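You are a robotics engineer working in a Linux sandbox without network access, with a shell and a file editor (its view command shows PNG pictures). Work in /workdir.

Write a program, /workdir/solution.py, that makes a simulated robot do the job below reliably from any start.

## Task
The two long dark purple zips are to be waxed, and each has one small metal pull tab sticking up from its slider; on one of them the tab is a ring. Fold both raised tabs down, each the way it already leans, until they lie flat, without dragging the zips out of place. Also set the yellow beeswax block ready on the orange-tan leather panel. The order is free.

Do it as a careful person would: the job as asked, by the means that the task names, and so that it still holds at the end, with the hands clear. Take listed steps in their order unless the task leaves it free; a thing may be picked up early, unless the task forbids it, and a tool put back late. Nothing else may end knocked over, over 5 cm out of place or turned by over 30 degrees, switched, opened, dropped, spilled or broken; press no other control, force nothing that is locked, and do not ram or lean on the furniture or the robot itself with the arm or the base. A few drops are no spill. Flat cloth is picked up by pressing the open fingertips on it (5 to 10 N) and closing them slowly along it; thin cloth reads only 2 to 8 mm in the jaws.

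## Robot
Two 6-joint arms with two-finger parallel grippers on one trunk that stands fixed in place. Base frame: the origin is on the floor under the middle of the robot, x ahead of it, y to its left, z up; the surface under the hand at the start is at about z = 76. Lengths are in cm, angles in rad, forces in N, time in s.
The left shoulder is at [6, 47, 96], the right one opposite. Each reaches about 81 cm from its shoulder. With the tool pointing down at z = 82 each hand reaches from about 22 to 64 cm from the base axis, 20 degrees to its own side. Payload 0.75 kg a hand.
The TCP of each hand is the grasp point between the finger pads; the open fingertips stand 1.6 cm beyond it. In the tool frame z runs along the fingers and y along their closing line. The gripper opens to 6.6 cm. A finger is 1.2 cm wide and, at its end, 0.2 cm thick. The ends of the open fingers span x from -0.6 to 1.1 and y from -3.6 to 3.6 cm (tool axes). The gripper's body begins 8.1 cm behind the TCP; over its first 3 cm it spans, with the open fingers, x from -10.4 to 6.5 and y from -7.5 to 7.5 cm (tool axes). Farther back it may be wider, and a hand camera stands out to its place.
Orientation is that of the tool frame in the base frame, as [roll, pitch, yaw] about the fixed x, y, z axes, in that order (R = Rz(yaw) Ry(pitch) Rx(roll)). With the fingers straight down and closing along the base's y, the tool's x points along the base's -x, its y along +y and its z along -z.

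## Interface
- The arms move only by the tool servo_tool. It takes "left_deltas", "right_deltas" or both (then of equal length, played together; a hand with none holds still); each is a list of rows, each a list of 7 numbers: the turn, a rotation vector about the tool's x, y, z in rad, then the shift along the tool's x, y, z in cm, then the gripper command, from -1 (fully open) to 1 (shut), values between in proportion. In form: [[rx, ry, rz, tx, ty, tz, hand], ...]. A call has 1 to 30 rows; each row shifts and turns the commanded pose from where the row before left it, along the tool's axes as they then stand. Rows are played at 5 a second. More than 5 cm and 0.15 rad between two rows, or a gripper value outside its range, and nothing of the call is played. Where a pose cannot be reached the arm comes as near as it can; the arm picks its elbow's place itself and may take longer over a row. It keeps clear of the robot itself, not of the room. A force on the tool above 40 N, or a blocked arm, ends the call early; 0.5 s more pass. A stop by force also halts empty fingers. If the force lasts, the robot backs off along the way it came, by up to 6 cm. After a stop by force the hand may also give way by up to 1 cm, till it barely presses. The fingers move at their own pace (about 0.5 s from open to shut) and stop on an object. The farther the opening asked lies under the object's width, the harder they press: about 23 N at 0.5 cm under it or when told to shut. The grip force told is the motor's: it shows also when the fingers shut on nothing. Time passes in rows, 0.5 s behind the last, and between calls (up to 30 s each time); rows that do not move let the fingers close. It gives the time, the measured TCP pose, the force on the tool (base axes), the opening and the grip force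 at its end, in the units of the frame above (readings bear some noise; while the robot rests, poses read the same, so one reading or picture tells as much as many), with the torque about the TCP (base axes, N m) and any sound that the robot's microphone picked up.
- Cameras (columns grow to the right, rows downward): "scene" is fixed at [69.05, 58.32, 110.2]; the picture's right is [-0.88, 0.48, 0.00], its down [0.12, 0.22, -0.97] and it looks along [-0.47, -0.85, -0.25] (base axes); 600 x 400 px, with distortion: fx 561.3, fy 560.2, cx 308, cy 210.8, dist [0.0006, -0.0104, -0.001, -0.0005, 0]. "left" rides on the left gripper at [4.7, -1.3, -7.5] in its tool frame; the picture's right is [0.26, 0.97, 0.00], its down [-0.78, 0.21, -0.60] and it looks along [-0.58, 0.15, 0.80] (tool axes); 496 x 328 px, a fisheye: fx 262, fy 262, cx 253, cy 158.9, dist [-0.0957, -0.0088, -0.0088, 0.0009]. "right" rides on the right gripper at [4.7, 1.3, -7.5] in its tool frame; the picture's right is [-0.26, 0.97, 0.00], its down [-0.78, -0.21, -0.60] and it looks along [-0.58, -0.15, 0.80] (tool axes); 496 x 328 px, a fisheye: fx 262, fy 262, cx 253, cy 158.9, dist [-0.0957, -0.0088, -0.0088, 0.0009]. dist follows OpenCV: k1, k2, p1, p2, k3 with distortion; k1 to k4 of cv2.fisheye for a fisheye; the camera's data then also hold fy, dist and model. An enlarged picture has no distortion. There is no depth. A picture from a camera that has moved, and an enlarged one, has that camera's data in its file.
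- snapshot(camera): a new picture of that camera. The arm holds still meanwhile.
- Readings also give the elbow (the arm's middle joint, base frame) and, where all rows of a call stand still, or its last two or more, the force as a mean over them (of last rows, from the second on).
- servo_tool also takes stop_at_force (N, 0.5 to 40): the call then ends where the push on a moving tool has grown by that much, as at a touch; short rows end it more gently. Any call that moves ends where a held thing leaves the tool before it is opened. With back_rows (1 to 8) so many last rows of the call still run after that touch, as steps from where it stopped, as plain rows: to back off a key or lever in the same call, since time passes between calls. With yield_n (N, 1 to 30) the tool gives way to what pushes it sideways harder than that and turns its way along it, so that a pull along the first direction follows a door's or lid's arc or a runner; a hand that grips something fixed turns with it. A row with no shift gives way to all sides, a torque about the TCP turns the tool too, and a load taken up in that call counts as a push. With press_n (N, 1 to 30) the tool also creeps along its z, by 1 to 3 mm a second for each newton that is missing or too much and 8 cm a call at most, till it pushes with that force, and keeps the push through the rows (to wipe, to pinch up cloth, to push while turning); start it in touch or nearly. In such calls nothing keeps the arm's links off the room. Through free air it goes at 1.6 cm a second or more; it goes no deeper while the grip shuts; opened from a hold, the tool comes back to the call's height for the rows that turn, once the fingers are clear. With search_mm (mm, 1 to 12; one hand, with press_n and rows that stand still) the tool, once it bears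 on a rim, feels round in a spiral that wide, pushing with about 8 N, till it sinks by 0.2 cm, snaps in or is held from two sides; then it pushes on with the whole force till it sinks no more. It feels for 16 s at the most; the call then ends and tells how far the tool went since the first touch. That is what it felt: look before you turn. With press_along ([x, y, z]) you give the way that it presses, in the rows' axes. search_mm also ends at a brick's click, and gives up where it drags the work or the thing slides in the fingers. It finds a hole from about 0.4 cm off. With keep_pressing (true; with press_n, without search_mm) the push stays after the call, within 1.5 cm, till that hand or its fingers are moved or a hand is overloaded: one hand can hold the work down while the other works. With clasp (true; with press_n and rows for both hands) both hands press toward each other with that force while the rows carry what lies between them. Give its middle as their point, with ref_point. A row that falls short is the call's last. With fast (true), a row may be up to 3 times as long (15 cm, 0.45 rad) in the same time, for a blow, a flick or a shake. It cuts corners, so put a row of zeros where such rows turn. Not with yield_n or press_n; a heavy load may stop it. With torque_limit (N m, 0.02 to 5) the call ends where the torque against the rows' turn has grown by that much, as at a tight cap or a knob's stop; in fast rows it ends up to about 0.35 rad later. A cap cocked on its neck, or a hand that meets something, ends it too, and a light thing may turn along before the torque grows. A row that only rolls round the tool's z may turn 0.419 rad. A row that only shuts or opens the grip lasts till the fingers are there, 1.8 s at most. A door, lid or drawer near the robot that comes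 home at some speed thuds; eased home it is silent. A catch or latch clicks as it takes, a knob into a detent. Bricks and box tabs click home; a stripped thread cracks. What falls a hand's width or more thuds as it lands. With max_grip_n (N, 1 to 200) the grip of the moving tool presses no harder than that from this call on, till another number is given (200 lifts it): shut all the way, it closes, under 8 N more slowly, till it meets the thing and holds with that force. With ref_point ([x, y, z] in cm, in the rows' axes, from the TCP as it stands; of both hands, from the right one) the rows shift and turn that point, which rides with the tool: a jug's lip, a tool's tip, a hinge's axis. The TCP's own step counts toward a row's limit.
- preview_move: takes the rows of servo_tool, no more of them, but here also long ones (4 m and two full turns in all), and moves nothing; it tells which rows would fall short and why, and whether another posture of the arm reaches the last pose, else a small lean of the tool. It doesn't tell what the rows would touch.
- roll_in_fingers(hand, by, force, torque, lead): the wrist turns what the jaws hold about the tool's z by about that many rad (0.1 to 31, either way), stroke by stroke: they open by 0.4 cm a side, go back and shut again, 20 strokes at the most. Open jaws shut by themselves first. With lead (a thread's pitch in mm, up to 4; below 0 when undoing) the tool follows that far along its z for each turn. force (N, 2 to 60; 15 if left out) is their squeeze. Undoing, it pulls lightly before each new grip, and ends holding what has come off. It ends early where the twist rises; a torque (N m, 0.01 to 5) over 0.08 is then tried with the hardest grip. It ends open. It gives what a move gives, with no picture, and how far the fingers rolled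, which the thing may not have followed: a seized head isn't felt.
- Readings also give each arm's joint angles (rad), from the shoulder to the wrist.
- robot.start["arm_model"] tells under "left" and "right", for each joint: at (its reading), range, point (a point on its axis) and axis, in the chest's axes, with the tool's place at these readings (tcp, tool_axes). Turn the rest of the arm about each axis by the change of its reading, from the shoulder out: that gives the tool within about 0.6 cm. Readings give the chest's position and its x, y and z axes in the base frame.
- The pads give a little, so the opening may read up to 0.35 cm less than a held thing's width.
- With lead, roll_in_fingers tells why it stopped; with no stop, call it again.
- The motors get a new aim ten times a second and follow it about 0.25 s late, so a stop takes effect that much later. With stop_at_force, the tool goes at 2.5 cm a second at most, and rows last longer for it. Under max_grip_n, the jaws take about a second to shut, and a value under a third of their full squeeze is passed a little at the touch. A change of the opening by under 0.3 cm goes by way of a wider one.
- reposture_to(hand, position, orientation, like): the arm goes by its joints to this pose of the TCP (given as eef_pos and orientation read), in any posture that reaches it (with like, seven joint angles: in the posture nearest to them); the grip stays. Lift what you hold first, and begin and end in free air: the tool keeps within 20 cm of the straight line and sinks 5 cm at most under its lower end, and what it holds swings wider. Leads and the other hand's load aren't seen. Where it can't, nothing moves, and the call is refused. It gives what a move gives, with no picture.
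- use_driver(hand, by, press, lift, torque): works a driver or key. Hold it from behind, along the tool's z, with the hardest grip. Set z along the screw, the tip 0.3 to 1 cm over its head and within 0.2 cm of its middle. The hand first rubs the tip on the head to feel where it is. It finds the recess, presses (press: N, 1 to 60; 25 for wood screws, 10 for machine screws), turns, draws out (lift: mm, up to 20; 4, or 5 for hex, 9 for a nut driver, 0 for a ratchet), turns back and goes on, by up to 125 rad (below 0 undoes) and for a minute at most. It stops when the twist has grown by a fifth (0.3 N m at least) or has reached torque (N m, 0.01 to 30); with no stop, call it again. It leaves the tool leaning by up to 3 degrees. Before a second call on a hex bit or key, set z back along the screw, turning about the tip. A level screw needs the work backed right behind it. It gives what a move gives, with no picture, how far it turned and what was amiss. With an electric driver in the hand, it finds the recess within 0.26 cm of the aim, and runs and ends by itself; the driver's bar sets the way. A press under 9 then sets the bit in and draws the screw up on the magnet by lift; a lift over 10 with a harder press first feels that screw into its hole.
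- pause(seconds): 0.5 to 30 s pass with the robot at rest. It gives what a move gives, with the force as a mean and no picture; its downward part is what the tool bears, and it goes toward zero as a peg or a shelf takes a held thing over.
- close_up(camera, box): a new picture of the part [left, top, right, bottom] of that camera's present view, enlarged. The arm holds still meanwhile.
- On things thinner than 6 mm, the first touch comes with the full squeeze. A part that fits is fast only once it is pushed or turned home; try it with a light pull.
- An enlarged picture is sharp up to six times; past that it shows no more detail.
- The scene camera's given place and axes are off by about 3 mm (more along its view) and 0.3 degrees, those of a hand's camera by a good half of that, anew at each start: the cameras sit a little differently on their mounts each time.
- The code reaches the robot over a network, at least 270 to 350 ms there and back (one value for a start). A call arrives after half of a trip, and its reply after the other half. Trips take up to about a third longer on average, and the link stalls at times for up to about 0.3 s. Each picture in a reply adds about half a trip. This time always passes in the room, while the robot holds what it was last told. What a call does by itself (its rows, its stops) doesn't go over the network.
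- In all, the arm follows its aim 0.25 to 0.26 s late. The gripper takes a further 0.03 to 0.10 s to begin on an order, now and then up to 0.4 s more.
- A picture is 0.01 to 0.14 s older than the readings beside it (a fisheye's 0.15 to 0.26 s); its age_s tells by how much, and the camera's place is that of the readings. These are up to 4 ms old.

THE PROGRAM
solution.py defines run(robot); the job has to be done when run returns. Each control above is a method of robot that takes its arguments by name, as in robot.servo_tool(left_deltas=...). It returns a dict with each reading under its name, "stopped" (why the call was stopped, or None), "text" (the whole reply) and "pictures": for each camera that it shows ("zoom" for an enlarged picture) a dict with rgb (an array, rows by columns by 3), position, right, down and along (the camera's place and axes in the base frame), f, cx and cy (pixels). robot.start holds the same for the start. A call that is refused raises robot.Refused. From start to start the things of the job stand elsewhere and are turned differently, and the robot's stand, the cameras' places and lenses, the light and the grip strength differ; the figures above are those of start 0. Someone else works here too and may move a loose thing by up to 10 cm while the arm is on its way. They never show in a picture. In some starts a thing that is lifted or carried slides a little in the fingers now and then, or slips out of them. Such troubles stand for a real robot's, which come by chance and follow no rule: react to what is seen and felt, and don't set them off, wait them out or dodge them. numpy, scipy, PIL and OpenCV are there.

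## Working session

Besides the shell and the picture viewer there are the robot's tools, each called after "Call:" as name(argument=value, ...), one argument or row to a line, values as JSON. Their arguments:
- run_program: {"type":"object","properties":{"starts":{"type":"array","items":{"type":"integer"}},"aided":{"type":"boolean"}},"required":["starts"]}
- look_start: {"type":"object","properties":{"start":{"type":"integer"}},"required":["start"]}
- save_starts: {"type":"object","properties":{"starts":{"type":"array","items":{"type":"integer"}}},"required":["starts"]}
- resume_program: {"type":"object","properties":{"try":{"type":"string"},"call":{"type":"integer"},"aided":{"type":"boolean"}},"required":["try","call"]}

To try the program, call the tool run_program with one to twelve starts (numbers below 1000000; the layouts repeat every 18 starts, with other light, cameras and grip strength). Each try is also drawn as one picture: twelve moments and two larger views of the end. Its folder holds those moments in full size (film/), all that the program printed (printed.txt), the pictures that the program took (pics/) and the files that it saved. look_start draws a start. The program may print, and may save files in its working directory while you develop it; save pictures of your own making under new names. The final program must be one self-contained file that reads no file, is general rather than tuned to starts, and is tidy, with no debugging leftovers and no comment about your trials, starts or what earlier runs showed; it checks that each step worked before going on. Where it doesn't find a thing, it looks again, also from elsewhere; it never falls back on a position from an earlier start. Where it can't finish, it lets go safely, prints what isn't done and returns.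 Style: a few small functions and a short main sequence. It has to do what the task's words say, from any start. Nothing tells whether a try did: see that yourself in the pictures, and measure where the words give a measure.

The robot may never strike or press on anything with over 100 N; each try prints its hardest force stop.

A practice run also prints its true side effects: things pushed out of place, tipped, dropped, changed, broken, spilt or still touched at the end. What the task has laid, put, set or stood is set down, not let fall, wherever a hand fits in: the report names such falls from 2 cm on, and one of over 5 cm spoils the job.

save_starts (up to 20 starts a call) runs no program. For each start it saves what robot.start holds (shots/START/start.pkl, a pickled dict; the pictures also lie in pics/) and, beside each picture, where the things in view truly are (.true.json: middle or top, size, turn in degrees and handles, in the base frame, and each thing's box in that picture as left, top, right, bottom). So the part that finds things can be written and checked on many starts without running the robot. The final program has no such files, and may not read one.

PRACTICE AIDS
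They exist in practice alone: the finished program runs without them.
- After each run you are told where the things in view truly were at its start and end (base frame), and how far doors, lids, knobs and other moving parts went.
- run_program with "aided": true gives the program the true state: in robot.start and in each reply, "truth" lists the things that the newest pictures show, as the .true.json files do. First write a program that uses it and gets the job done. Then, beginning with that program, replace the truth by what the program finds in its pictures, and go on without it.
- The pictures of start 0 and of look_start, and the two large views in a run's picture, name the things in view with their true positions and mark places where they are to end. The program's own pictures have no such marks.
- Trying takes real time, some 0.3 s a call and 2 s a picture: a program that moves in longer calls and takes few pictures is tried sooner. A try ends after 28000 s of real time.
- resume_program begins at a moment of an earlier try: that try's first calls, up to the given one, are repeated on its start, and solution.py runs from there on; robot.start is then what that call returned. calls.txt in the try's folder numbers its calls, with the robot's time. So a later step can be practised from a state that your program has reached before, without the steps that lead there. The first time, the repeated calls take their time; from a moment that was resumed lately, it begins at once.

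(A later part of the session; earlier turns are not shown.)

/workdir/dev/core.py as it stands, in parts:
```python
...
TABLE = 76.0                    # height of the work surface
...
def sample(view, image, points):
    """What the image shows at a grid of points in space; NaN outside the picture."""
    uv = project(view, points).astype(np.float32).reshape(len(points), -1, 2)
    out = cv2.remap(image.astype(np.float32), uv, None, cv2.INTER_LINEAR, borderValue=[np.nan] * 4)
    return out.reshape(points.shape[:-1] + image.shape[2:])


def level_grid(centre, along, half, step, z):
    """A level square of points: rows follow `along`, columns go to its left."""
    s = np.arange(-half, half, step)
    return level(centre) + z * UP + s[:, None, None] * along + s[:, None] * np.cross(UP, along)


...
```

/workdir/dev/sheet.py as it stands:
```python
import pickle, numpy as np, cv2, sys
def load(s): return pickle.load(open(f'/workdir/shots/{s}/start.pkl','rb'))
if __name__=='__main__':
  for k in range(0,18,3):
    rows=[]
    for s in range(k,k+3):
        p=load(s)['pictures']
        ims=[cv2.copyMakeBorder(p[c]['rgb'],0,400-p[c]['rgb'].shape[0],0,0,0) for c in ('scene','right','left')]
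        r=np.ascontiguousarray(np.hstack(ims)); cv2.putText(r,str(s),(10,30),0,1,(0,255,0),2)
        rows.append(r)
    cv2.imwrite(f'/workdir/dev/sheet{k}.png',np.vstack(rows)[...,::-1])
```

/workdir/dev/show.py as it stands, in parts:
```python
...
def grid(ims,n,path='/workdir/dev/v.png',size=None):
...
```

```bash
cd /workdir; cat runs/007_start1/trace.txt; echo; cat runs/007_start10/trace.txt; cat shots/0/pics/000_scene.true.json | head -c 5000
```

```text
left [-0.84  0.52  5.04] [ 1.75 -1.04  0.83] [29.0, -18.4, -1.7] [(60.0, [59.2, 13.4, 76.5])] None
left [-1.52 -0.04  5.79] [ 1.44 -0.99 -0.79] [-30.5, 18.7, -1.4] [(60.0, [59.2, 13.4, 76.5])] None
left [-1.67 -0.09  4.83] [ 1.49 -1.16 -0.65] [-28.6, 16.6, 1.0] [(60.0, [59.2, 13.4, 76.5])] None
left [-1.85 -0.13  4.54] [ 1.25 -1.06 -0.92] [9.9, -5.6, 5.0] [(60.0, [59.2, 13.4, 76.5])] None
left [-1.27  0.01  2.88] [ 1.5  -1.24  0.29] [19.3, -11.5, 1.3] [(60.0, [59.2, 13.4, 76.5])] None
left [-0.36  0.24  1.23] [ 1.9  -1.33  1.69] [32.3, -19.2, -5.1] [(60.0, [59.2, 13.4, 76.5])] None
left [0.17 0.37 1.37] [ 2.12 -1.13  1.55] [30.5, -18.4, -4.8] [(60.0, [59.2, 13.4, 76.5])] None
left [0.3  0.29 1.19] [ 2.17 -0.93  1.53] [29.3, -18.8, -4.6] [(53.4, [59.2, 13.4, 76.5])] None
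left [0.58 0.15 1.01] [ 2.26 -0.93  1.5 ] [29.2, -18.6, -3.9] [(39.5, [59.2, 13.4, 76.5])] None
left [0.75 0.05 0.76] [ 2.28 -0.93  1.49] [29.2, -18.8, -5.3] [(25.9, [59.2, 13.4, 76.5])] None
left [0.88 0.06 0.45] [ 2.29 -0.88  1.55] [28.4, -17.9, -5.5] [(11.2, [59.2, 13.4, 76.5])] None
left [1.05 0.07 0.21] [ 2.31 -0.82  1.56] [28.9, -16.3, -6.0] [(0.4, [59.2, 13.4, 76.5])] None
left [ 1.24 -0.    0.2 ] [ 2.34 -0.89  1.45] [27.8, -18.0, -5.0] [(-0.0, [59.2, 13.4, 76.5])] None
left [ 0.46 -0.25  0.14] [ 1.68 -0.54  1.53] [-1.6, -0.2, 7.0] [(-0.0, [59.5, 13.2, 76.5])] None
left [ 1.36 -0.04  2.6 ] [ 0.71 -0.46  3.52] [-5.4, 2.8, -7.8] [(-0.0, [58.8, 13.7, 76.5])] None
left [-2.88 -0.02  5.74] [0.03 0.   0.14] [5.1, -3.4, 5.7] [(60.0, [58.2, 6.7, 76.5])] None
left [-3.07 -0.05  4.75] [ 0.42 -0.33  0.75] [-17.3, 11.6, 2.9] [(60.0, [58.2, 6.7, 76.5])] None
left [-2.18  0.11  4.67] [ 0.24 -0.33  0.76] [-18.2, 14.0, 1.8] [(60.0, [58.2, 6.7, 76.5])] None
left [-1.86  0.17  4.24] [ 0.18 -0.46  0.83] [-18.6, 14.3, 2.0] [(60.0, [58.2, 6.7, 76.5])] None
left [-1.37 -0.03  3.98] [ 0.15 -0.31  0.74] [-18.9, 14.4, 1.6] [(60.0, [58.2, 6.7, 76.5])] None
left [-1.4  -0.07  3.33] [ 0.35 -0.43  0.92] [-17.5, 13.4, 4.0] [(60.0, [58.2, 6.7, 76.5])] None
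left [-0.79  0.01  3.09] [ 0.21 -0.34  0.87] [-20.2, 15.0, 2.2] [(60.0, [58.2, 6.7, 76.5])] None
left [-0.57  0.06  2.67] [ 0.18 -0.39  0.83] [-20.0, 15.0, 2.7] [(60.0, [58.2, 6.7, 76.5])] None
left [-0.44  0.02  2.21] [ 0.27 -0.48  0.86] [-19.1, 15.1, 2.9] [(60.0, [58.2, 6.7, 76.5])] None
left [-0.2   0.03  2.12] [ 0.26 -0.5   0.76] [-19.9, 17.2, 3.1] [(60.0, [58.2, 6.7, 76.5])] None
left [-0.05 -0.03  1.84] [ 0.29 -0.47  0.78] [-21.3, 16.0, 2.4] [(60.0, [58.2, 6.7, 76.5])] None
left [ 0.24 -0.01  1.58] [ 0.22 -0.4   0.81] [-20.9, 16.8, 3.8] [(60.0, [58.2, 6.7, 76.5])] None
left [ 0.29 -0.02  1.32] [ 0.28 -0.45  0.78] [-21.4, 16.3, 4.0] [(60.0, [58.2, 6.7, 76.5])] None
left [ 0.54 -0.03  1.05] [ 0.26 -0.39  0.83] [-21.4, 17.7, 3.1] [(60.0, [58.2, 6.7, 76.5])] None
left [ 0.72 -0.    0.76] [ 0.24 -0.38  0.86] [-21.7, 17.2, 3.1] [(44.8, [58.2, 6.7, 76.5])] None
left [0.87 0.03 0.54] [ 0.24 -0.41  0.83] [-22.1, 17.2, 3.1] [(28.9, [58.2, 6.7, 76.5])] None
left [1.07 0.   0.26] [ 0.22 -0.39  0.87] [-22.0, 17.6, 3.4] [(5.1, [58.2, 6.7, 76.5])] None
left [ 1.21 -0.    0.18] [ 0.21 -0.37  0.8 ] [-21.8, 16.3, 4.0] [(-0.0, [58.2, 6.7, 76.5])] None
left [1.49 0.02 0.1 ] [ 0.01 -0.19  0.88] [-11.2, 8.9, 8.5] [(-0.1, [58.4, 6.5, 76.5])] None
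left [ 0.68 -0.09  2.32] [ 0.59 -0.46  3.74] [-4.5, 3.8, -8.4] [(-0.0, [57.9, 7.0, 76.5])] None

left [-3.19  0.06  6.69] [-0.31  0.05 -0.81] [4.5, -7.0, 5.4] [(60.0, [32.4, 1.3, 76.5])] None
left [-3.09  0.09  6.32] [-0.38  0.13 -0.93] [4.4, -5.2, 5.4] [(60.0, [32.4, 1.3, 76.5])] None
left [-2.89  0.05  5.84] [-0.43  0.15 -0.88] [4.3, -5.9, 6.4] [(60.0, [32.4, 1.3, 76.5])] None
left [-2.53 -0.03  5.26] [-0.38  0.11 -0.69] [4.1, -6.7, 4.9] [(60.0, [32.4, 1.3, 76.5])] None
left [-2.18 -0.05  4.78] [-0.38  0.08 -0.59] [6.0, -8.5, 4.5] [(60.0, [32.4, 1.3, 76.5])] None
left [-1.84  0.01  4.39] [-0.36  0.1  -0.58] [4.9, -8.0, 4.5] [(60.0, [32.4, 1.3, 76.5])] None
left [-1.58  0.03  3.96] [-0.39  0.12 -0.55] [6.5, -7.2, 4.6] [(60.0, [32.4, 1.3, 76.5])] None
left [-1.24  0.05  3.61] [-0.37  0.17 -0.59] [5.2, -6.2, 4.6] [(60.0, [32.4, 1.3, 76.5])] None
left [-0.97  0.09  3.27] [-0.36  0.24 -0.68] [5.0, -8.4, 5.0] [(60.0, [32.4, 1.3, 76.5])] None
left [-0.71  0.05  2.79] [-0.36  0.26 -0.63] [4.8, -6.8, 4.0] [(60.0, [32.4, 1.3, 76.5])] None
left [-0.44 -0.07  2.34] [-0.38  0.18 -0.58] [4.9, -7.6, 3.8] [(60.0, [32.4, 1.3, 76.5])] None
left [-0.24  0.04  2.26] [-0.37  0.23 -0.73] [5.0, -6.9, 4.5] [(60.0, [32.4, 1.3, 76.5])] None
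left [-0.11  0.08  2.06] [-0.37  0.29 -0.81] [3.9, -6.4, 5.0] [(60.0, [32.4, 1.3, 76.5])] None
left [-0.03 -0.03  1.79] [-0.43  0.24 -0.81] [5.1, -6.2, 4.9] [(60.0, [32.4, 1.3, 76.5])] None
left [ 0.17 -0.11  1.49] [-0.42  0.14 -0.75] [4.4, -6.4, 4.5] [(60.0, [32.4, 1.3, 76.5])] None
left [0.38 0.06 1.4 ] [-0.4   0.23 -0.89] [3.5, -6.0, 4.8] [(60.0, [32.4, 1.3, 76.5])] None
left [0.49 0.01 1.15] [-0.41  0.22 -0.92] [4.3, -6.0, 4.3] [(60.0, [32.4, 1.3, 76.5])] None
left [0.61 0.08 0.91] [-0.45  0.3  -0.94] [4.4, -5.3, 6.1] [(53.7, [32.4, 1.3, 76.5])] None
left [ 0.83 -0.    0.63] [-0.4   0.27 -0.9 ] [4.0, -5.6, 4.7] [(35.9, [32.4, 1.3, 76.5])] None
left [ 0.98 -0.06  0.37] [-0.41  0.22 -0.89] [3.8, -4.2, 4.9] [(21.2, [32.4, 1.3, 76.5])] None
left [1.12 0.04 0.18] [-0.45  0.27 -0.94] [2.9, -2.9, 5.2] [(10.8, [32.4, 1.3, 76.5])] None
left [ 1.13  0.14 -0.11] [-0.43  0.37 -0.65] [-0.8, 1.4, 8.3] [(-0.1, [32.5, 1.2, 76.4])] None
left [ 1.63 -0.71  3.2 ] [ 0.45 -0.78  2.69] [-1.3, 3.3, -8.4] [(-0.0, [32.1, 1.9, 76.5])] None
right [-2.44  0.09  6.68] [-0.41 -0.07 -0.79] [2.5, 3.1, 4.8] [(60.0, [36.4, -4.1, 76.5])] None
right [-2.51 -0.05  5.97] [-0.51 -0.   -0.81] [2.9, 2.8, 4.8] [(60.0, [36.4, -4.1, 76.5])] None
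right [-2.52 -0.03  5.32] [-0.41  0.01 -0.71] [0.9, 2.3, 5.4] [(60.0, [36.4, -4.1, 76.5])] None
right [-2.58 -0.09  4.76] [-0.05  0.08 -0.54] [-6.2, -9.4, 3.4] [(60.0, [36.4, -4.1, 76.5])] None
right [-2.14 -0.08  4.38] [ 0.03  0.13 -0.41] [-9.3, -15.8, 1.6] [(60.0, [36.4, -4.1, 76.5])] None
right [-1.69 -0.03  3.99] [ 0.03  0.14 -0.32] [-11.8, -15.8, 1.1] [(60.0, [36.4, -4.1, 76.5])] None
right [-1.42 -0.01  3.68] [ 0.11  0.13 -0.37] [-10.3, -14.8, 1.7] [(60.0, [36.4, -4.1, 76.5])] None
right [-0.99 -0.04  3.31] [ 0.02  0.18 -0.38] [-9.4, -15.0, 3.2] [(60.0, [36.4, -4.1, 76.5])] None
right [-0.77 -0.    2.88] [ 0.05  0.17 -0.38] [-10.7, -14.2, 4.0] [(60.0, [36.4, -4.1, 76.5])] None
right [-0.47  0.06  2.59] [ 0.04  0.11 -0.49] [-9.6, -14.2, 3.3] [(60.0, [36.4, -4.1, 76.5])] None
right [-0.29  0.06  2.29] [-0.01  0.06 -0.47] [-9.7, -12.5, 4.0] [(60.0, [36.4, -4.1, 76.5])] None
right [-0.09  0.03  2.15] [-0.06  0.06 -0.59] [-5.9, -7.6, 4.4] [(60.0, [36.4, -4.1, 76.5])] None
right [-0.07  0.01  1.7 ] [ 0.02  0.06 -0.44] [-9.2, -11.9, 3.9] [(60.0, [36.4, -4.1, 76.5])] None
right [ 0.12 -0.05  1.49] [ 0.06  0.1  -0.43] [-10.5, -15.7, 4.0] [(60.0, [36.4, -4.1, 76.5])] None
right [ 0.37 -0.06  1.24] [ 0.03  0.15 -0.4 ] [-11.4, -14.8, 3.8] [(60.0, [36.4, -4.1, 76.5])] None
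right [0.53 0.04 1.01] [ 0.05  0.09 -0.41] [-12.1, -15.1, 3.3] [(60.0, [36.4, -4.1, 76.5])] None
right [ 0.65 -0.05  0.75] [ 0.11  0.16 -0.39] [-10.4, -12.7, 3.5] [(50.5, [36.4, -4.1, 76.5])] None
right [0.92 0.04 0.54] [ 0.05  0.1  -0.4 ] [-10.3, -14.7, 3.1] [(37.8, [36.4, -4.1, 76.5])] None
right [ 1.02 -0.04  0.26] [ 0.1   0.15 -0.38] [-11.0, -14.3, 5.0] [(26.5, [36.4, -4.1, 76.5])] None
right [1.26 0.   0.05] [ 0.01  0.13 -0.32] [-11.3, -15.3, 3.7] [(16.9, [36.4, -4.1, 76.5])] None
right [ 1.44  0.19 -0.44] [-0.16 -0.04  0.17] [-4.7, -6.3, 8.4] [(-0.1, [36.6, -4.0, 76.5])] None
right [ 1.03 -0.5   2.8 ] [0.37 0.63 2.76] [-0.8, -1.1, -7.3] [(-0.0, [36.3, -4.4, 76.5])] None
{"time_s": 0.0, "things": [{"name": "zip pull", "centre": [36.9, -4.1, 77.2], "moves": "turns", "axis": [-0.01, -1.0, 0.0], "pivot": [36.4, -4.1, 76.5], "now": 60.0, "shut_open": [0.0, 165.0], "box": [290, 312, 299, 324]}, {"name": "zip pull", "centre": [32.0, 1.3, 77.3], "moves": "turns", "axis": [0.07, 1.0, 0.03], "pivot": [32.4, 1.3, 76.5], "now": 60.0, "shut_open": [0.0, 165.0], "box": [341, 319, 351, 333]}, {"name": "beeswax block", "centre": [40.1, -23.9, 77.0], "size": [6.0, 4.0, 2.0], "yaw": -55.0, "tilt": 0, "foot_top_z": [76.0, 78.0], "box": [199, 266, 242, 289]}, {"name": "stiff leather panel", "centre": [54.8, -19.9, 76.1], "size": [6.6, 13.0, 0.3], "yaw": -159.0, "tilt": 0, "foot_top_z": [76.0, 76.3], "box": [93, 292, 180, 330]}, {"name": "stiff leather panel", "centre": [36.0, -31.5, 76.1], "size": [6.6, 13.0, 0.3], "yaw": -94.0, "tilt": 0, "foot_top_z": [76.0, 76.3], "box": [189, 254, 268, 277]}, {"name": "zip pull", "centre": [30.5, 8.3, 76.7], "moves": "turns", "axis": [0.05, 1.0, -0.04], "pivot": [31.6, 8.2, 76.7], "now": -0.0, "shut_open": [0.0, 165.0], "box": [377, 345, 396, 353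]}, {"name": "zip pull", "centre": [29.8, 3.3, 76.5], "moves": "turns", "axis": [0.05, 1.0, 0.0], "pivot": [31.1, 3.3, 76.5], "now": -0.0, "shut_open": [0.0, 165.0], "box": [359, 330, 377, 335]}, {"name": "zip slider", "centre": [31.8, 8.2, 76.4], "handles": [[31.8, 8.2, 76.6]], "moves": "slides", "axis": [1.0, -0.05, -0.03], "now": 0.0, "shut_open": [0.0, 31.7], "box": [372, 350, 382, 357]}, {"name": "zip tape", "centre": [32.1, 8.3, 76.4], "moves": "turns", "axis": [-0.09, -1.0, 0.04], "pivot": [35.1, 8.0, 76.2], "now": 0.9, "shut_open": [0.0, 100.0], "box": [348, 338, 406, 365]}, {"name": "zip pull", "centre": [35.0, 4.8, 76.5], "moves": "turns", "axis": [0.11, 0.99, 0.01], "pivot": [35.7, 4.7, 76.5], "now": -0.0, "shut_open": [0.0, 165.0], "box": [335, 345, 346, 350]}, {"name": "zip tape", "centre": [34.4, 4.8, 76.3], "moves": "turns", "axis": [-0.13, -0.99, -0.01], "pivot": [38.2, 4.4, 76.1], "now": 0.4, "shut_open": [0.0, 100.0], "box": [313, 332, 382, 359]}, {"name": "zip slider", "centre": [32.6, 1.3, 76.2], "handles": [[32.6, 1.3, 76.4]], "moves": "slides", "axis": [1.0, -0.07, 0.0], "now": -0.0, "shut_open": [0.0, 36.4]}, {"name": "zip tape", "centre": [33.3, 3.1, 76.1], "moves": "turns", "axis": [-0.07, -1.0, 0.0], "pivot": [36.1, 3.0, 76.1], "now": -0.0, "shut_open": [0.0, 100.0], "box": [323, 335, 358, 344]}, {"name": "zip pull", "centre": [31.2, 12.9, 76.5], "moves": "turns", "axis": [0.04, 1.0, 0.0], "pivot": [31.8, 12.8, 76.5], "now": -0.0, "shut_open": [0.0, 165.0], "box": [400, 366, 412, 372]}, {"name": "zip tape", "centre": [34.0, 1.5, 76.3], "moves": "turns", "axis": [-0.04, -1.0, -0.03], "pivot": [37.1, 1.1, 76.1], "now": -0.0, "shut_open": [0.0, 100.0], "box": [310, 328, 357, 343]}, {"name": "zip slider", "centre": [35.9, 4.7, 76.2], "handles": [[35.9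, 4.7, 76.4]], "moves": "slides", "axis": [0.99, -0.11, -0.02], "now": 0.0, "shut_open": [0.0, 38.2], "box": [329, 347, 339, 353]}]}
```

View /workdir/dev/sheet0.png

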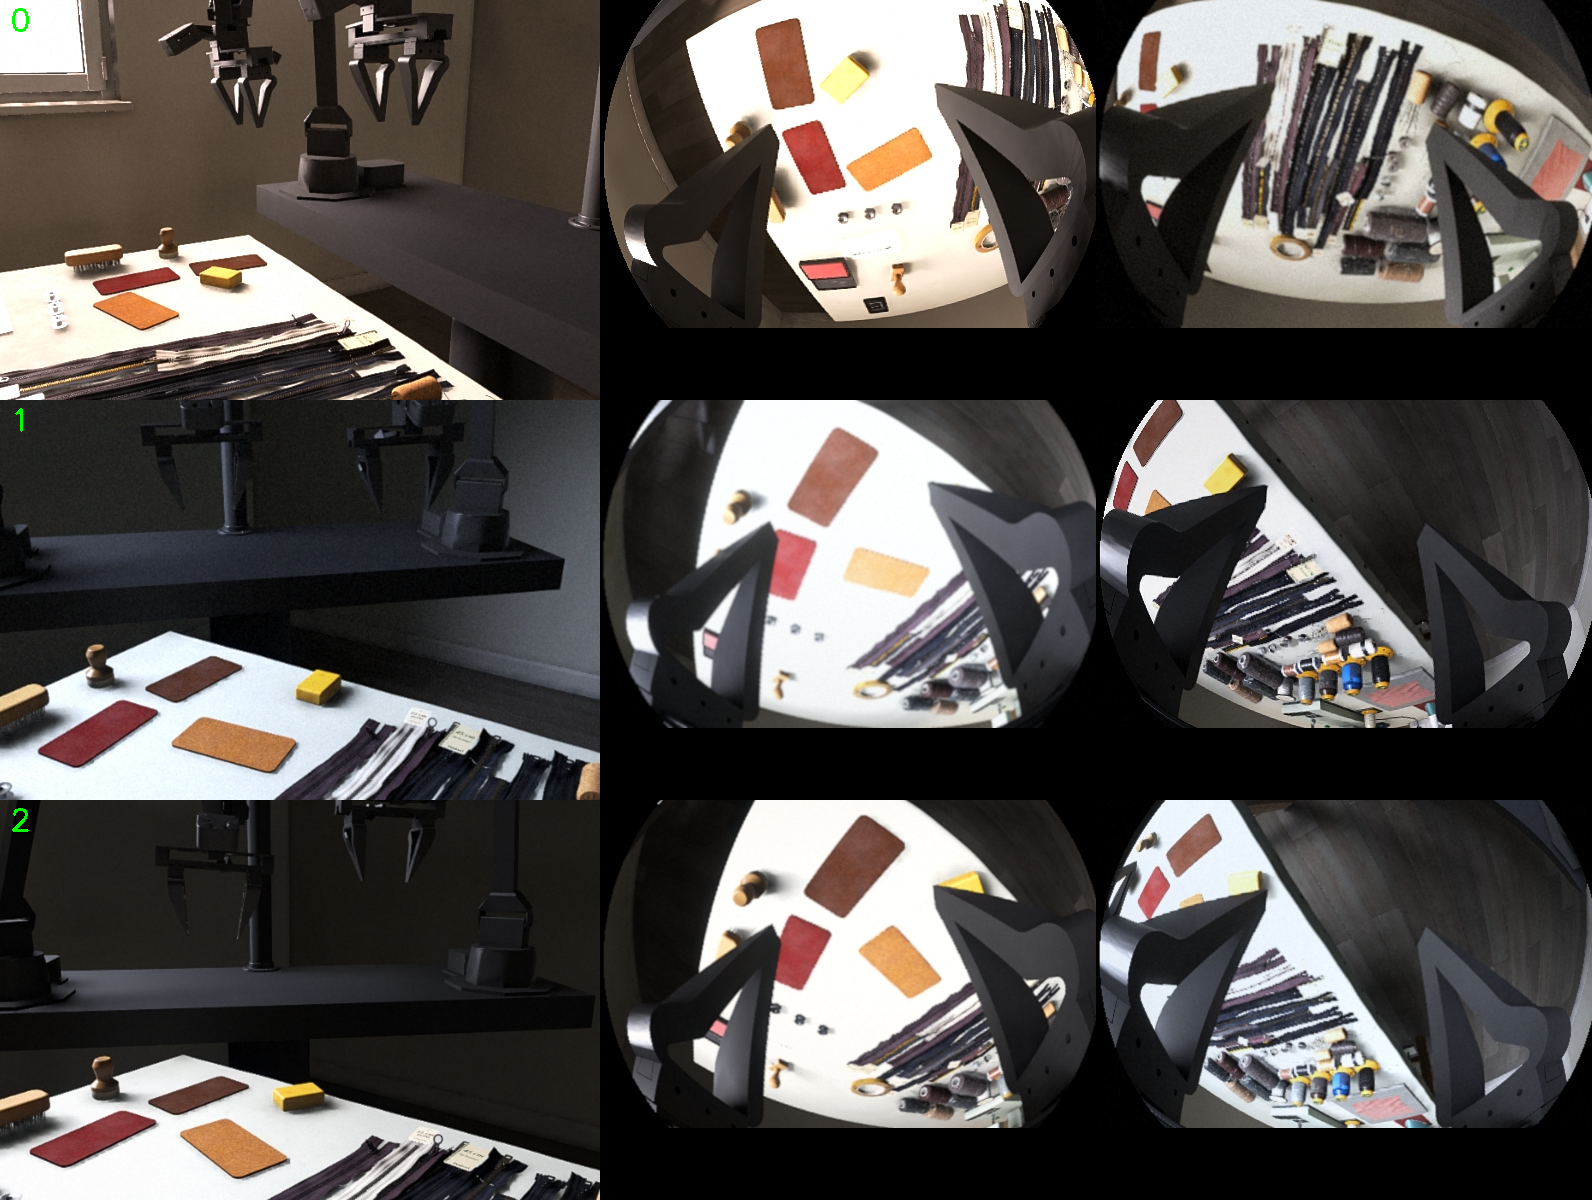

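```bash
cd /workdir/dev; python -c "
from sheet import load
import json,numpy as np
s=load(0)
print(json.dumps(s['arm_model']['left']))
print(json.dumps(s['arm_model']['right']))
print([k for k in s])
for k in range(18):
    T=[]
    for c in ('scene','left','right'):
        T+=json.load(open(f'/workdir/shots/{k}/pics/000_{c}.true.json'))['things']
    w={(tuple(t['centre'][:2]),t['yaw']) for t in T if t['name']=='beeswax block'}
    p={(tuple(t['centre'][:2]),t['yaw']) for t in T if t['name']=='stiff leather panel'}
    h={tuple(t['pivot'][:2]) for t in T if t['name']=='zip pull' and t['now']>30}
    print(k,w,p,h,np.round(load(k)['pictures']['scene']['position']))
print({t['name'] for t in T})
"; tail -30 /workdir/runs/007_start1/calls.txt | cut -c1-200
```

```text
{"at": [1.0725, 0.42254, 0.0, 0.98314, 0.00297, 1.74987, 1.0725], "range": [[-3.05433, 3.05433], [-1.81514, 1.22173], [0.0, 0.0], [0.03491, 3.10669], [-3.05433, 3.05433], [-1.8326, 2.19911], [-3.05433, 3.05433]], "point": [[6.0, 47.0, -4.8], [6.0, 47.0, 0.0], [6.0, 47.0, 0.0], [14.47, 31.42, 24.92], [23.9, 14.09, 28.21], [28.61, 5.43, 29.85], [28.52, 5.54, 19.38]], "axis": [[0.0, 0.0, -1.0], [0.8784, 0.4779, 0.0], [0.0, 0.0, 0.0], [0.8784, 0.4779, 0.0], [-0.4714, 0.8665, -0.1644], [0.8787, 0.4774, -0.0029], [0.0092, -0.0108, 0.9999]], "slides": [false, false, false, false, false, false, false], "tcp": [28.44, 5.64, 9.88], "tool_axes": [[-1.0, -0.0003, 0.0084], [-0.0002, 0.9999, 0.0108], [-0.0084, 0.0108, -0.9999]]}
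{"at": [0.70773, 0.12078, 0.0, 1.5139, -0.00244, 1.51599, 0.70564], "range": [[-3.05433, 3.05433], [-1.81514, 1.22173], [0.0, 0.0], [0.03491, 3.10669], [-3.05433, 3.05433], [-1.8326, 2.19911], [-3.05433, 3.05433]], "point": [[6.0, -47.0, -4.81], [6.0, -47.0, 0.0], [6.0, -47.0, 0.0], [13.24, -40.81, 29.06], [28.4, -27.83, 27.79], [35.99, -21.34, 27.15], [35.93, -21.42, 16.67]], "axis": [[0.0, 0.0, 1.0], [-0.6501, 0.7598, 0.0], [0.0, 0.0, 0.0], [-0.6501, 0.7598, 0.0], [0.7583, 0.6488, -0.0639], [-0.6503, 0.7597, -0.0025], [-0.0053, -0.0078, -1.0]], "slides": [false, false, false, false, false, false, false], "tcp": [35.89, -21.5, 7.17], "tool_axes": [[-1.0, -0.0015, 0.0045], [-0.0016, 1.0, -0.0078], [-0.0045, -0.0078, -1.0]]}
['stopped', 'text', 't', 'left_eef_pos', 'left_orientation', 'left_force', 'left_torque', 'left_opening', 'left_finger_force', 'left_joint angles', 'left_elbow', 'right_eef_pos', 'right_orientation', 'right_force', 'right_torque', 'right_opening', 'right_finger_force', 'right_joint angles', 'right_elbow', 'chest position', 'chest axes', 'pictures', 'arm_model']
0 {((40.1, -23.9), -55.0)} {((36.0, -31.5), -94.0), ((54.8, -19.9), -159.0)} {(36.4, -4.1), (32.4, 1.3)} [ 69.  58. 110.]
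1 {((46.6, 3.3), -42.0)} {((49.9, -23.7), -130.0), ((55.8, -8.8), -36.0), ((38.5, -12.4), -139.0)} {(58.2, 6.7), (59.2, 13.4)} [110. -13. 113.]
2 {((43.4, 0.6), 106.0)} {((49.9, -23.7), -130.0), ((54.4, -8.4), -60.0), ((38.5, -12.4), -139.0)} {(58.2, 6.7), (59.2, 13.4)} [112.  -9. 106.]
3 {((31.2, -20.6), 125.0)} {((52.0, -31.5), -85.0), ((36.0, -31.5), -94.0), ((45.4, -21.6), 77.0)} {(36.4, -4.1), (32.4, 1.3)} [ 87.  41. 107.]
4 {((43.8, -1.9), -99.0)} {((49.9, -23.7), -130.0), ((59.5, -13.2), -166.0), ((38.5, -12.4), -139.0)} {(58.2, 6.7), (59.2, 13.4)} [118.  13. 107.]
5 {((36.7, -17.4), -36.0)} {((52.8, -16.6), 152.0)} {(36.4, -4.1), (32.4, 1.3)} [ 96. -52. 113.]
6 {((41.4, -2.9), 135.0)} {((49.9, -23.7), -130.0), ((38.5, -12.4), -139.0), ((52.0, -9.3), 119.0)} {(58.2, 6.7), (59.2, 13.4)} [ 88. -52. 111.]
7 {((45.8, -4.3), 62.0)} {((49.9, -23.7), -130.0), ((55.9, -11.0), -79.0), ((38.5, -12.4), -139.0)} {(58.2, 6.7), (59.2, 13.4)} [ 48. -71. 101.]
8 {((39.4, -14.4), -148.0)} {((48.6, -15.1), 158.0)} {(36.4, 0.9), (32.4, 6.3)} [109.  -2. 104.]
9 {((38.8, -9.7), -80.0)} {((47.8, -11.7), -165.0)} {(36.4, 0.9), (32.4, 6.3)} [103. -23. 102.]
10 {((32.9, -16.9), 2.0)} {((50.0, -18.0), -67.0)} {(36.4, -4.1), (32.4, 1.3)} [109.  -1. 112.]
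11 {((43.3, -19.0), 16.0)} {((54.7, -21.0), 110.0)} {(41.4, -4.1), (37.4, 1.3)} [102.  32. 112.]
12 {((33.4, -13.2), -106.0)} {((36.0, -26.5), -94.0), ((41.9, -13.7), -172.0)} {(36.4, 0.9), (32.4, 6.3)} [ 97. -21. 111.]
13 {((31.6, -20.4), -164.0)} {((46.8, -20.4), -124.0)} {(36.4, -9.1), (32.4, -3.7)} [103. -10. 117.]
14 {((48.5, -11.4), -36.0)} {((49.9, -23.7), -130.0), ((61.3, -15.8), -129.0), ((38.5, -12.4), -139.0)} {(58.2, 6.7), (59.2, 13.4)} [115. -27. 115.]
15 {((41.4, -14.9), -132.0)} {((53.4, -17.3), 113.0)} {(36.4, -4.1), (32.4, 1.3)} [ 99. -41. 120.]
16 {((43.2, -2.2), -80.0)} {((49.9, -23.7), -130.0), ((38.5, -12.4), -139.0), ((58.7, -19.5), 48.0)} {(58.2, 6.7), (59.2, 13.4)} [120. -18. 105.]
17 {((35.4, -14.2), 28.0)} {((50.2, -15.4), -65.0)} {(41.4, -4.1), (37.4, 1.3)} [ 99. -39. 116.]
{'stiff leather panel', 'zip slider', 'sewing needle', 'printed needle cork', 'zip pull', 'beeswax block', 'zip tape'}
72 127.5 s servo_tool
73 132.4 s servo_tool
74 136.0 s servo_tool
75 138.0 s servo_tool
76 138.4 s close_up
77 140.8 s servo_tool
78 142.4 s servo_tool
79 142.7 s close_up
80 145.1 s servo_tool
81 146.8 s servo_tool
82 147.1 s close_up
83 149.5 s servo_tool
84 151.1 s servo_tool
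85 151.4 s close_up
86 152.8 s servo_tool
87 156.7 s servo_tool
88 161.7 s servo_tool
89 163.7 s servo_tool
90 164.0 s close_up
91 165.8 s servo_tool
92 167.4 s servo_tool
93 167.8 s close_up
94 169.6 s servo_tool
95 171.2 s servo_tool
96 171.5 s close_up
97 173.8 s servo_tool
98 175.4 s servo_tool
99 175.8 s close_up
100 177.2 s servo_tool
101 182.0 s servo_tool
```

Call:
save_starts(
  starts=[18,19,20,21,22,23,24,25,26,27,28,29,30,31,32,33,34,35,36,37],
)

```text
shots/18: start.pkl, pics/000_scene.true.json, pics/000_right.true.json, pics/000_left.true.json
shots/19: start.pkl, pics/000_scene.true.json, pics/000_right.true.json, pics/000_left.true.json
shots/20: start.pkl, pics/000_scene.true.json, pics/000_right.true.json, pics/000_left.true.json
shots/21: start.pkl, pics/000_scene.true.json, pics/000_right.true.json, pics/000_left.true.json
shots/22: start.pkl, pics/000_scene.true.json, pics/000_right.true.json, pics/000_left.true.json
shots/23: start.pkl, pics/000_scene.true.json, pics/000_right.true.json, pics/000_left.true.json
shots/24: start.pkl, pics/000_scene.true.json, pics/000_right.true.json, pics/000_left.true.json
shots/25: start.pkl, pics/000_scene.true.json, pics/000_right.true.json, pics/000_left.true.json
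shots/26: start.pkl, pics/000_scene.true.json, pics/000_right.true.json, pics/000_left.true.json
shots/27: start.pkl, pics/000_scene.true.json, pics/000_right.true.json, pics/000_left.true.json
shots/28: start.pkl, pics/000_scene.true.json, pics/000_right.true.json, pics/000_left.true.json
shots/29: start.pkl, pics/000_scene.true.json, pics/000_right.true.json, pics/000_left.true.json
shots/30: start.pkl, pics/000_scene.true.json, pics/000_right.true.json, pics/000_left.true.json
shots/31: start.pkl, pics/000_scene.true.json, pics/000_right.true.json, pics/000_left.true.json
shots/32: start.pkl, pics/000_scene.true.json, pics/000_right.true.json, pics/000_left.true.json
shots/33: start.pkl, pics/000_scene.true.json, pics/000_right.true.json, pics/000_left.true.json
shots/34: start.pkl, pics/000_scene.true.json, pics/000_right.true.json, pics/000_left.true.json
shots/35: start.pkl, pics/000_scene.true.json, pics/000_right.true.json, pics/000_left.true.json
shots/36: start.pkl, pics/000_scene.true.json, pics/000_right.true.json, pics/000_left.true.json
shots/37: start.pkl, pics/000_scene.true.json, pics/000_right.true.json, pics/000_left.true.json
```

Call:
save_starts(
  starts=[38,39,40,41,42,43,44,45,46,47,48,49,50,51,52,53,54,55,56,57],
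)

```text
shots/38: start.pkl, pics/000_scene.true.json, pics/000_right.true.json, pics/000_left.true.json
shots/39: start.pkl, pics/000_scene.true.json, pics/000_right.true.json, pics/000_left.true.json
shots/40: start.pkl, pics/000_scene.true.json, pics/000_right.true.json, pics/000_left.true.json
shots/41: start.pkl, pics/000_scene.true.json, pics/000_right.true.json, pics/000_left.true.json
shots/42: start.pkl, pics/000_scene.true.json, pics/000_right.true.json, pics/000_left.true.json
shots/43: start.pkl, pics/000_scene.true.json, pics/000_right.true.json, pics/000_left.true.json
shots/44: start.pkl, pics/000_scene.true.json, pics/000_right.true.json, pics/000_left.true.json
shots/45: start.pkl, pics/000_scene.true.json, pics/000_right.true.json, pics/000_left.true.json
shots/46: start.pkl, pics/000_scene.true.json, pics/000_right.true.json, pics/000_left.true.json
shots/47: start.pkl, pics/000_scene.true.json, pics/000_right.true.json, pics/000_left.true.json
shots/48: start.pkl, pics/000_scene.true.json, pics/000_right.true.json, pics/000_left.true.json
shots/49: start.pkl, pics/000_scene.true.json, pics/000_right.true.json, pics/000_left.true.json
shots/50: start.pkl, pics/000_scene.true.json, pics/000_right.true.json, pics/000_left.true.json
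shots/51: start.pkl, pics/000_scene.true.json, pics/000_right.true.json, pics/000_left.true.json
shots/52: start.pkl, pics/000_scene.true.json, pics/000_right.true.json, pics/000_left.true.json
shots/53: start.pkl, pics/000_scene.true.json, pics/000_right.true.json, pics/000_left.true.json
shots/54: start.pkl, pics/000_scene.true.json, pics/000_right.true.json, pics/000_left.true.json
shots/55: start.pkl, pics/000_scene.true.json, pics/000_right.true.json, pics/000_left.true.json
shots/56: start.pkl, pics/000_scene.true.json, pics/000_right.true.json, pics/000_left.true.json
shots/57: start.pkl, pics/000_scene.true.json, pics/000_right.true.json, pics/000_left.true.json
```

Call:
save_starts(
  starts=[58,59,60,61,62,63,64,65,66,67,68,69,70,71],
)

```text
shots/58: start.pkl, pics/000_scene.true.json, pics/000_right.true.json, pics/000_left.true.json
shots/59: start.pkl, pics/000_scene.true.json, pics/000_right.true.json, pics/000_left.true.json
shots/60: start.pkl, pics/000_scene.true.json, pics/000_right.true.json, pics/000_left.true.json
shots/61: start.pkl, pics/000_scene.true.json, pics/000_right.true.json, pics/000_left.true.json
shots/62: start.pkl, pics/000_scene.true.json, pics/000_right.true.json, pics/000_left.true.json
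shots/63: start.pkl, pics/000_scene.true.json, pics/000_right.true.json, pics/000_left.true.json
shots/64: start.pkl, pics/000_scene.true.json, pics/000_right.true.json, pics/000_left.true.json
shots/65: start.pkl, pics/000_scene.true.json, pics/000_right.true.json, pics/000_left.true.json
shots/66: start.pkl, pics/000_scene.true.json, pics/000_right.true.json, pics/000_left.true.json
shots/67: start.pkl, pics/000_scene.true.json, pics/000_right.true.json, pics/000_left.true.json
shots/68: start.pkl, pics/000_scene.true.json, pics/000_right.true.json, pics/000_left.true.json
shots/69: start.pkl, pics/000_scene.true.json, pics/000_right.true.json, pics/000_left.true.json
shots/70: start.pkl, pics/000_scene.true.json, pics/000_right.true.json, pics/000_left.true.json
shots/71: start.pkl, pics/000_scene.true.json, pics/000_right.true.json, pics/000_left.true.json
```

```bash
cd /workdir/dev; cat > rect.py <<'E'
import sys; from core import *; from sheet import load; from show import grid
ims=[]
for s in map(int,sys.argv[1:]):
    v=load(s)['pictures']['scene']
    g=level_grid(np.array([52.,0,0]),np.array([-1.,0,0]),32,0.2,TABLE+0.2)
    im=np.nan_to_num(sample(v,v['rgb'],g)); im=(255*(im/255)**0.6).astype(np.uint8); cv2.putText(im,str(s),(5,20),0,0.7,(0,255,0),2)
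    ims.append(im)
grid(ims,6)
E
python rect.py $(seq 18 41)
```

```text
(no output)
```

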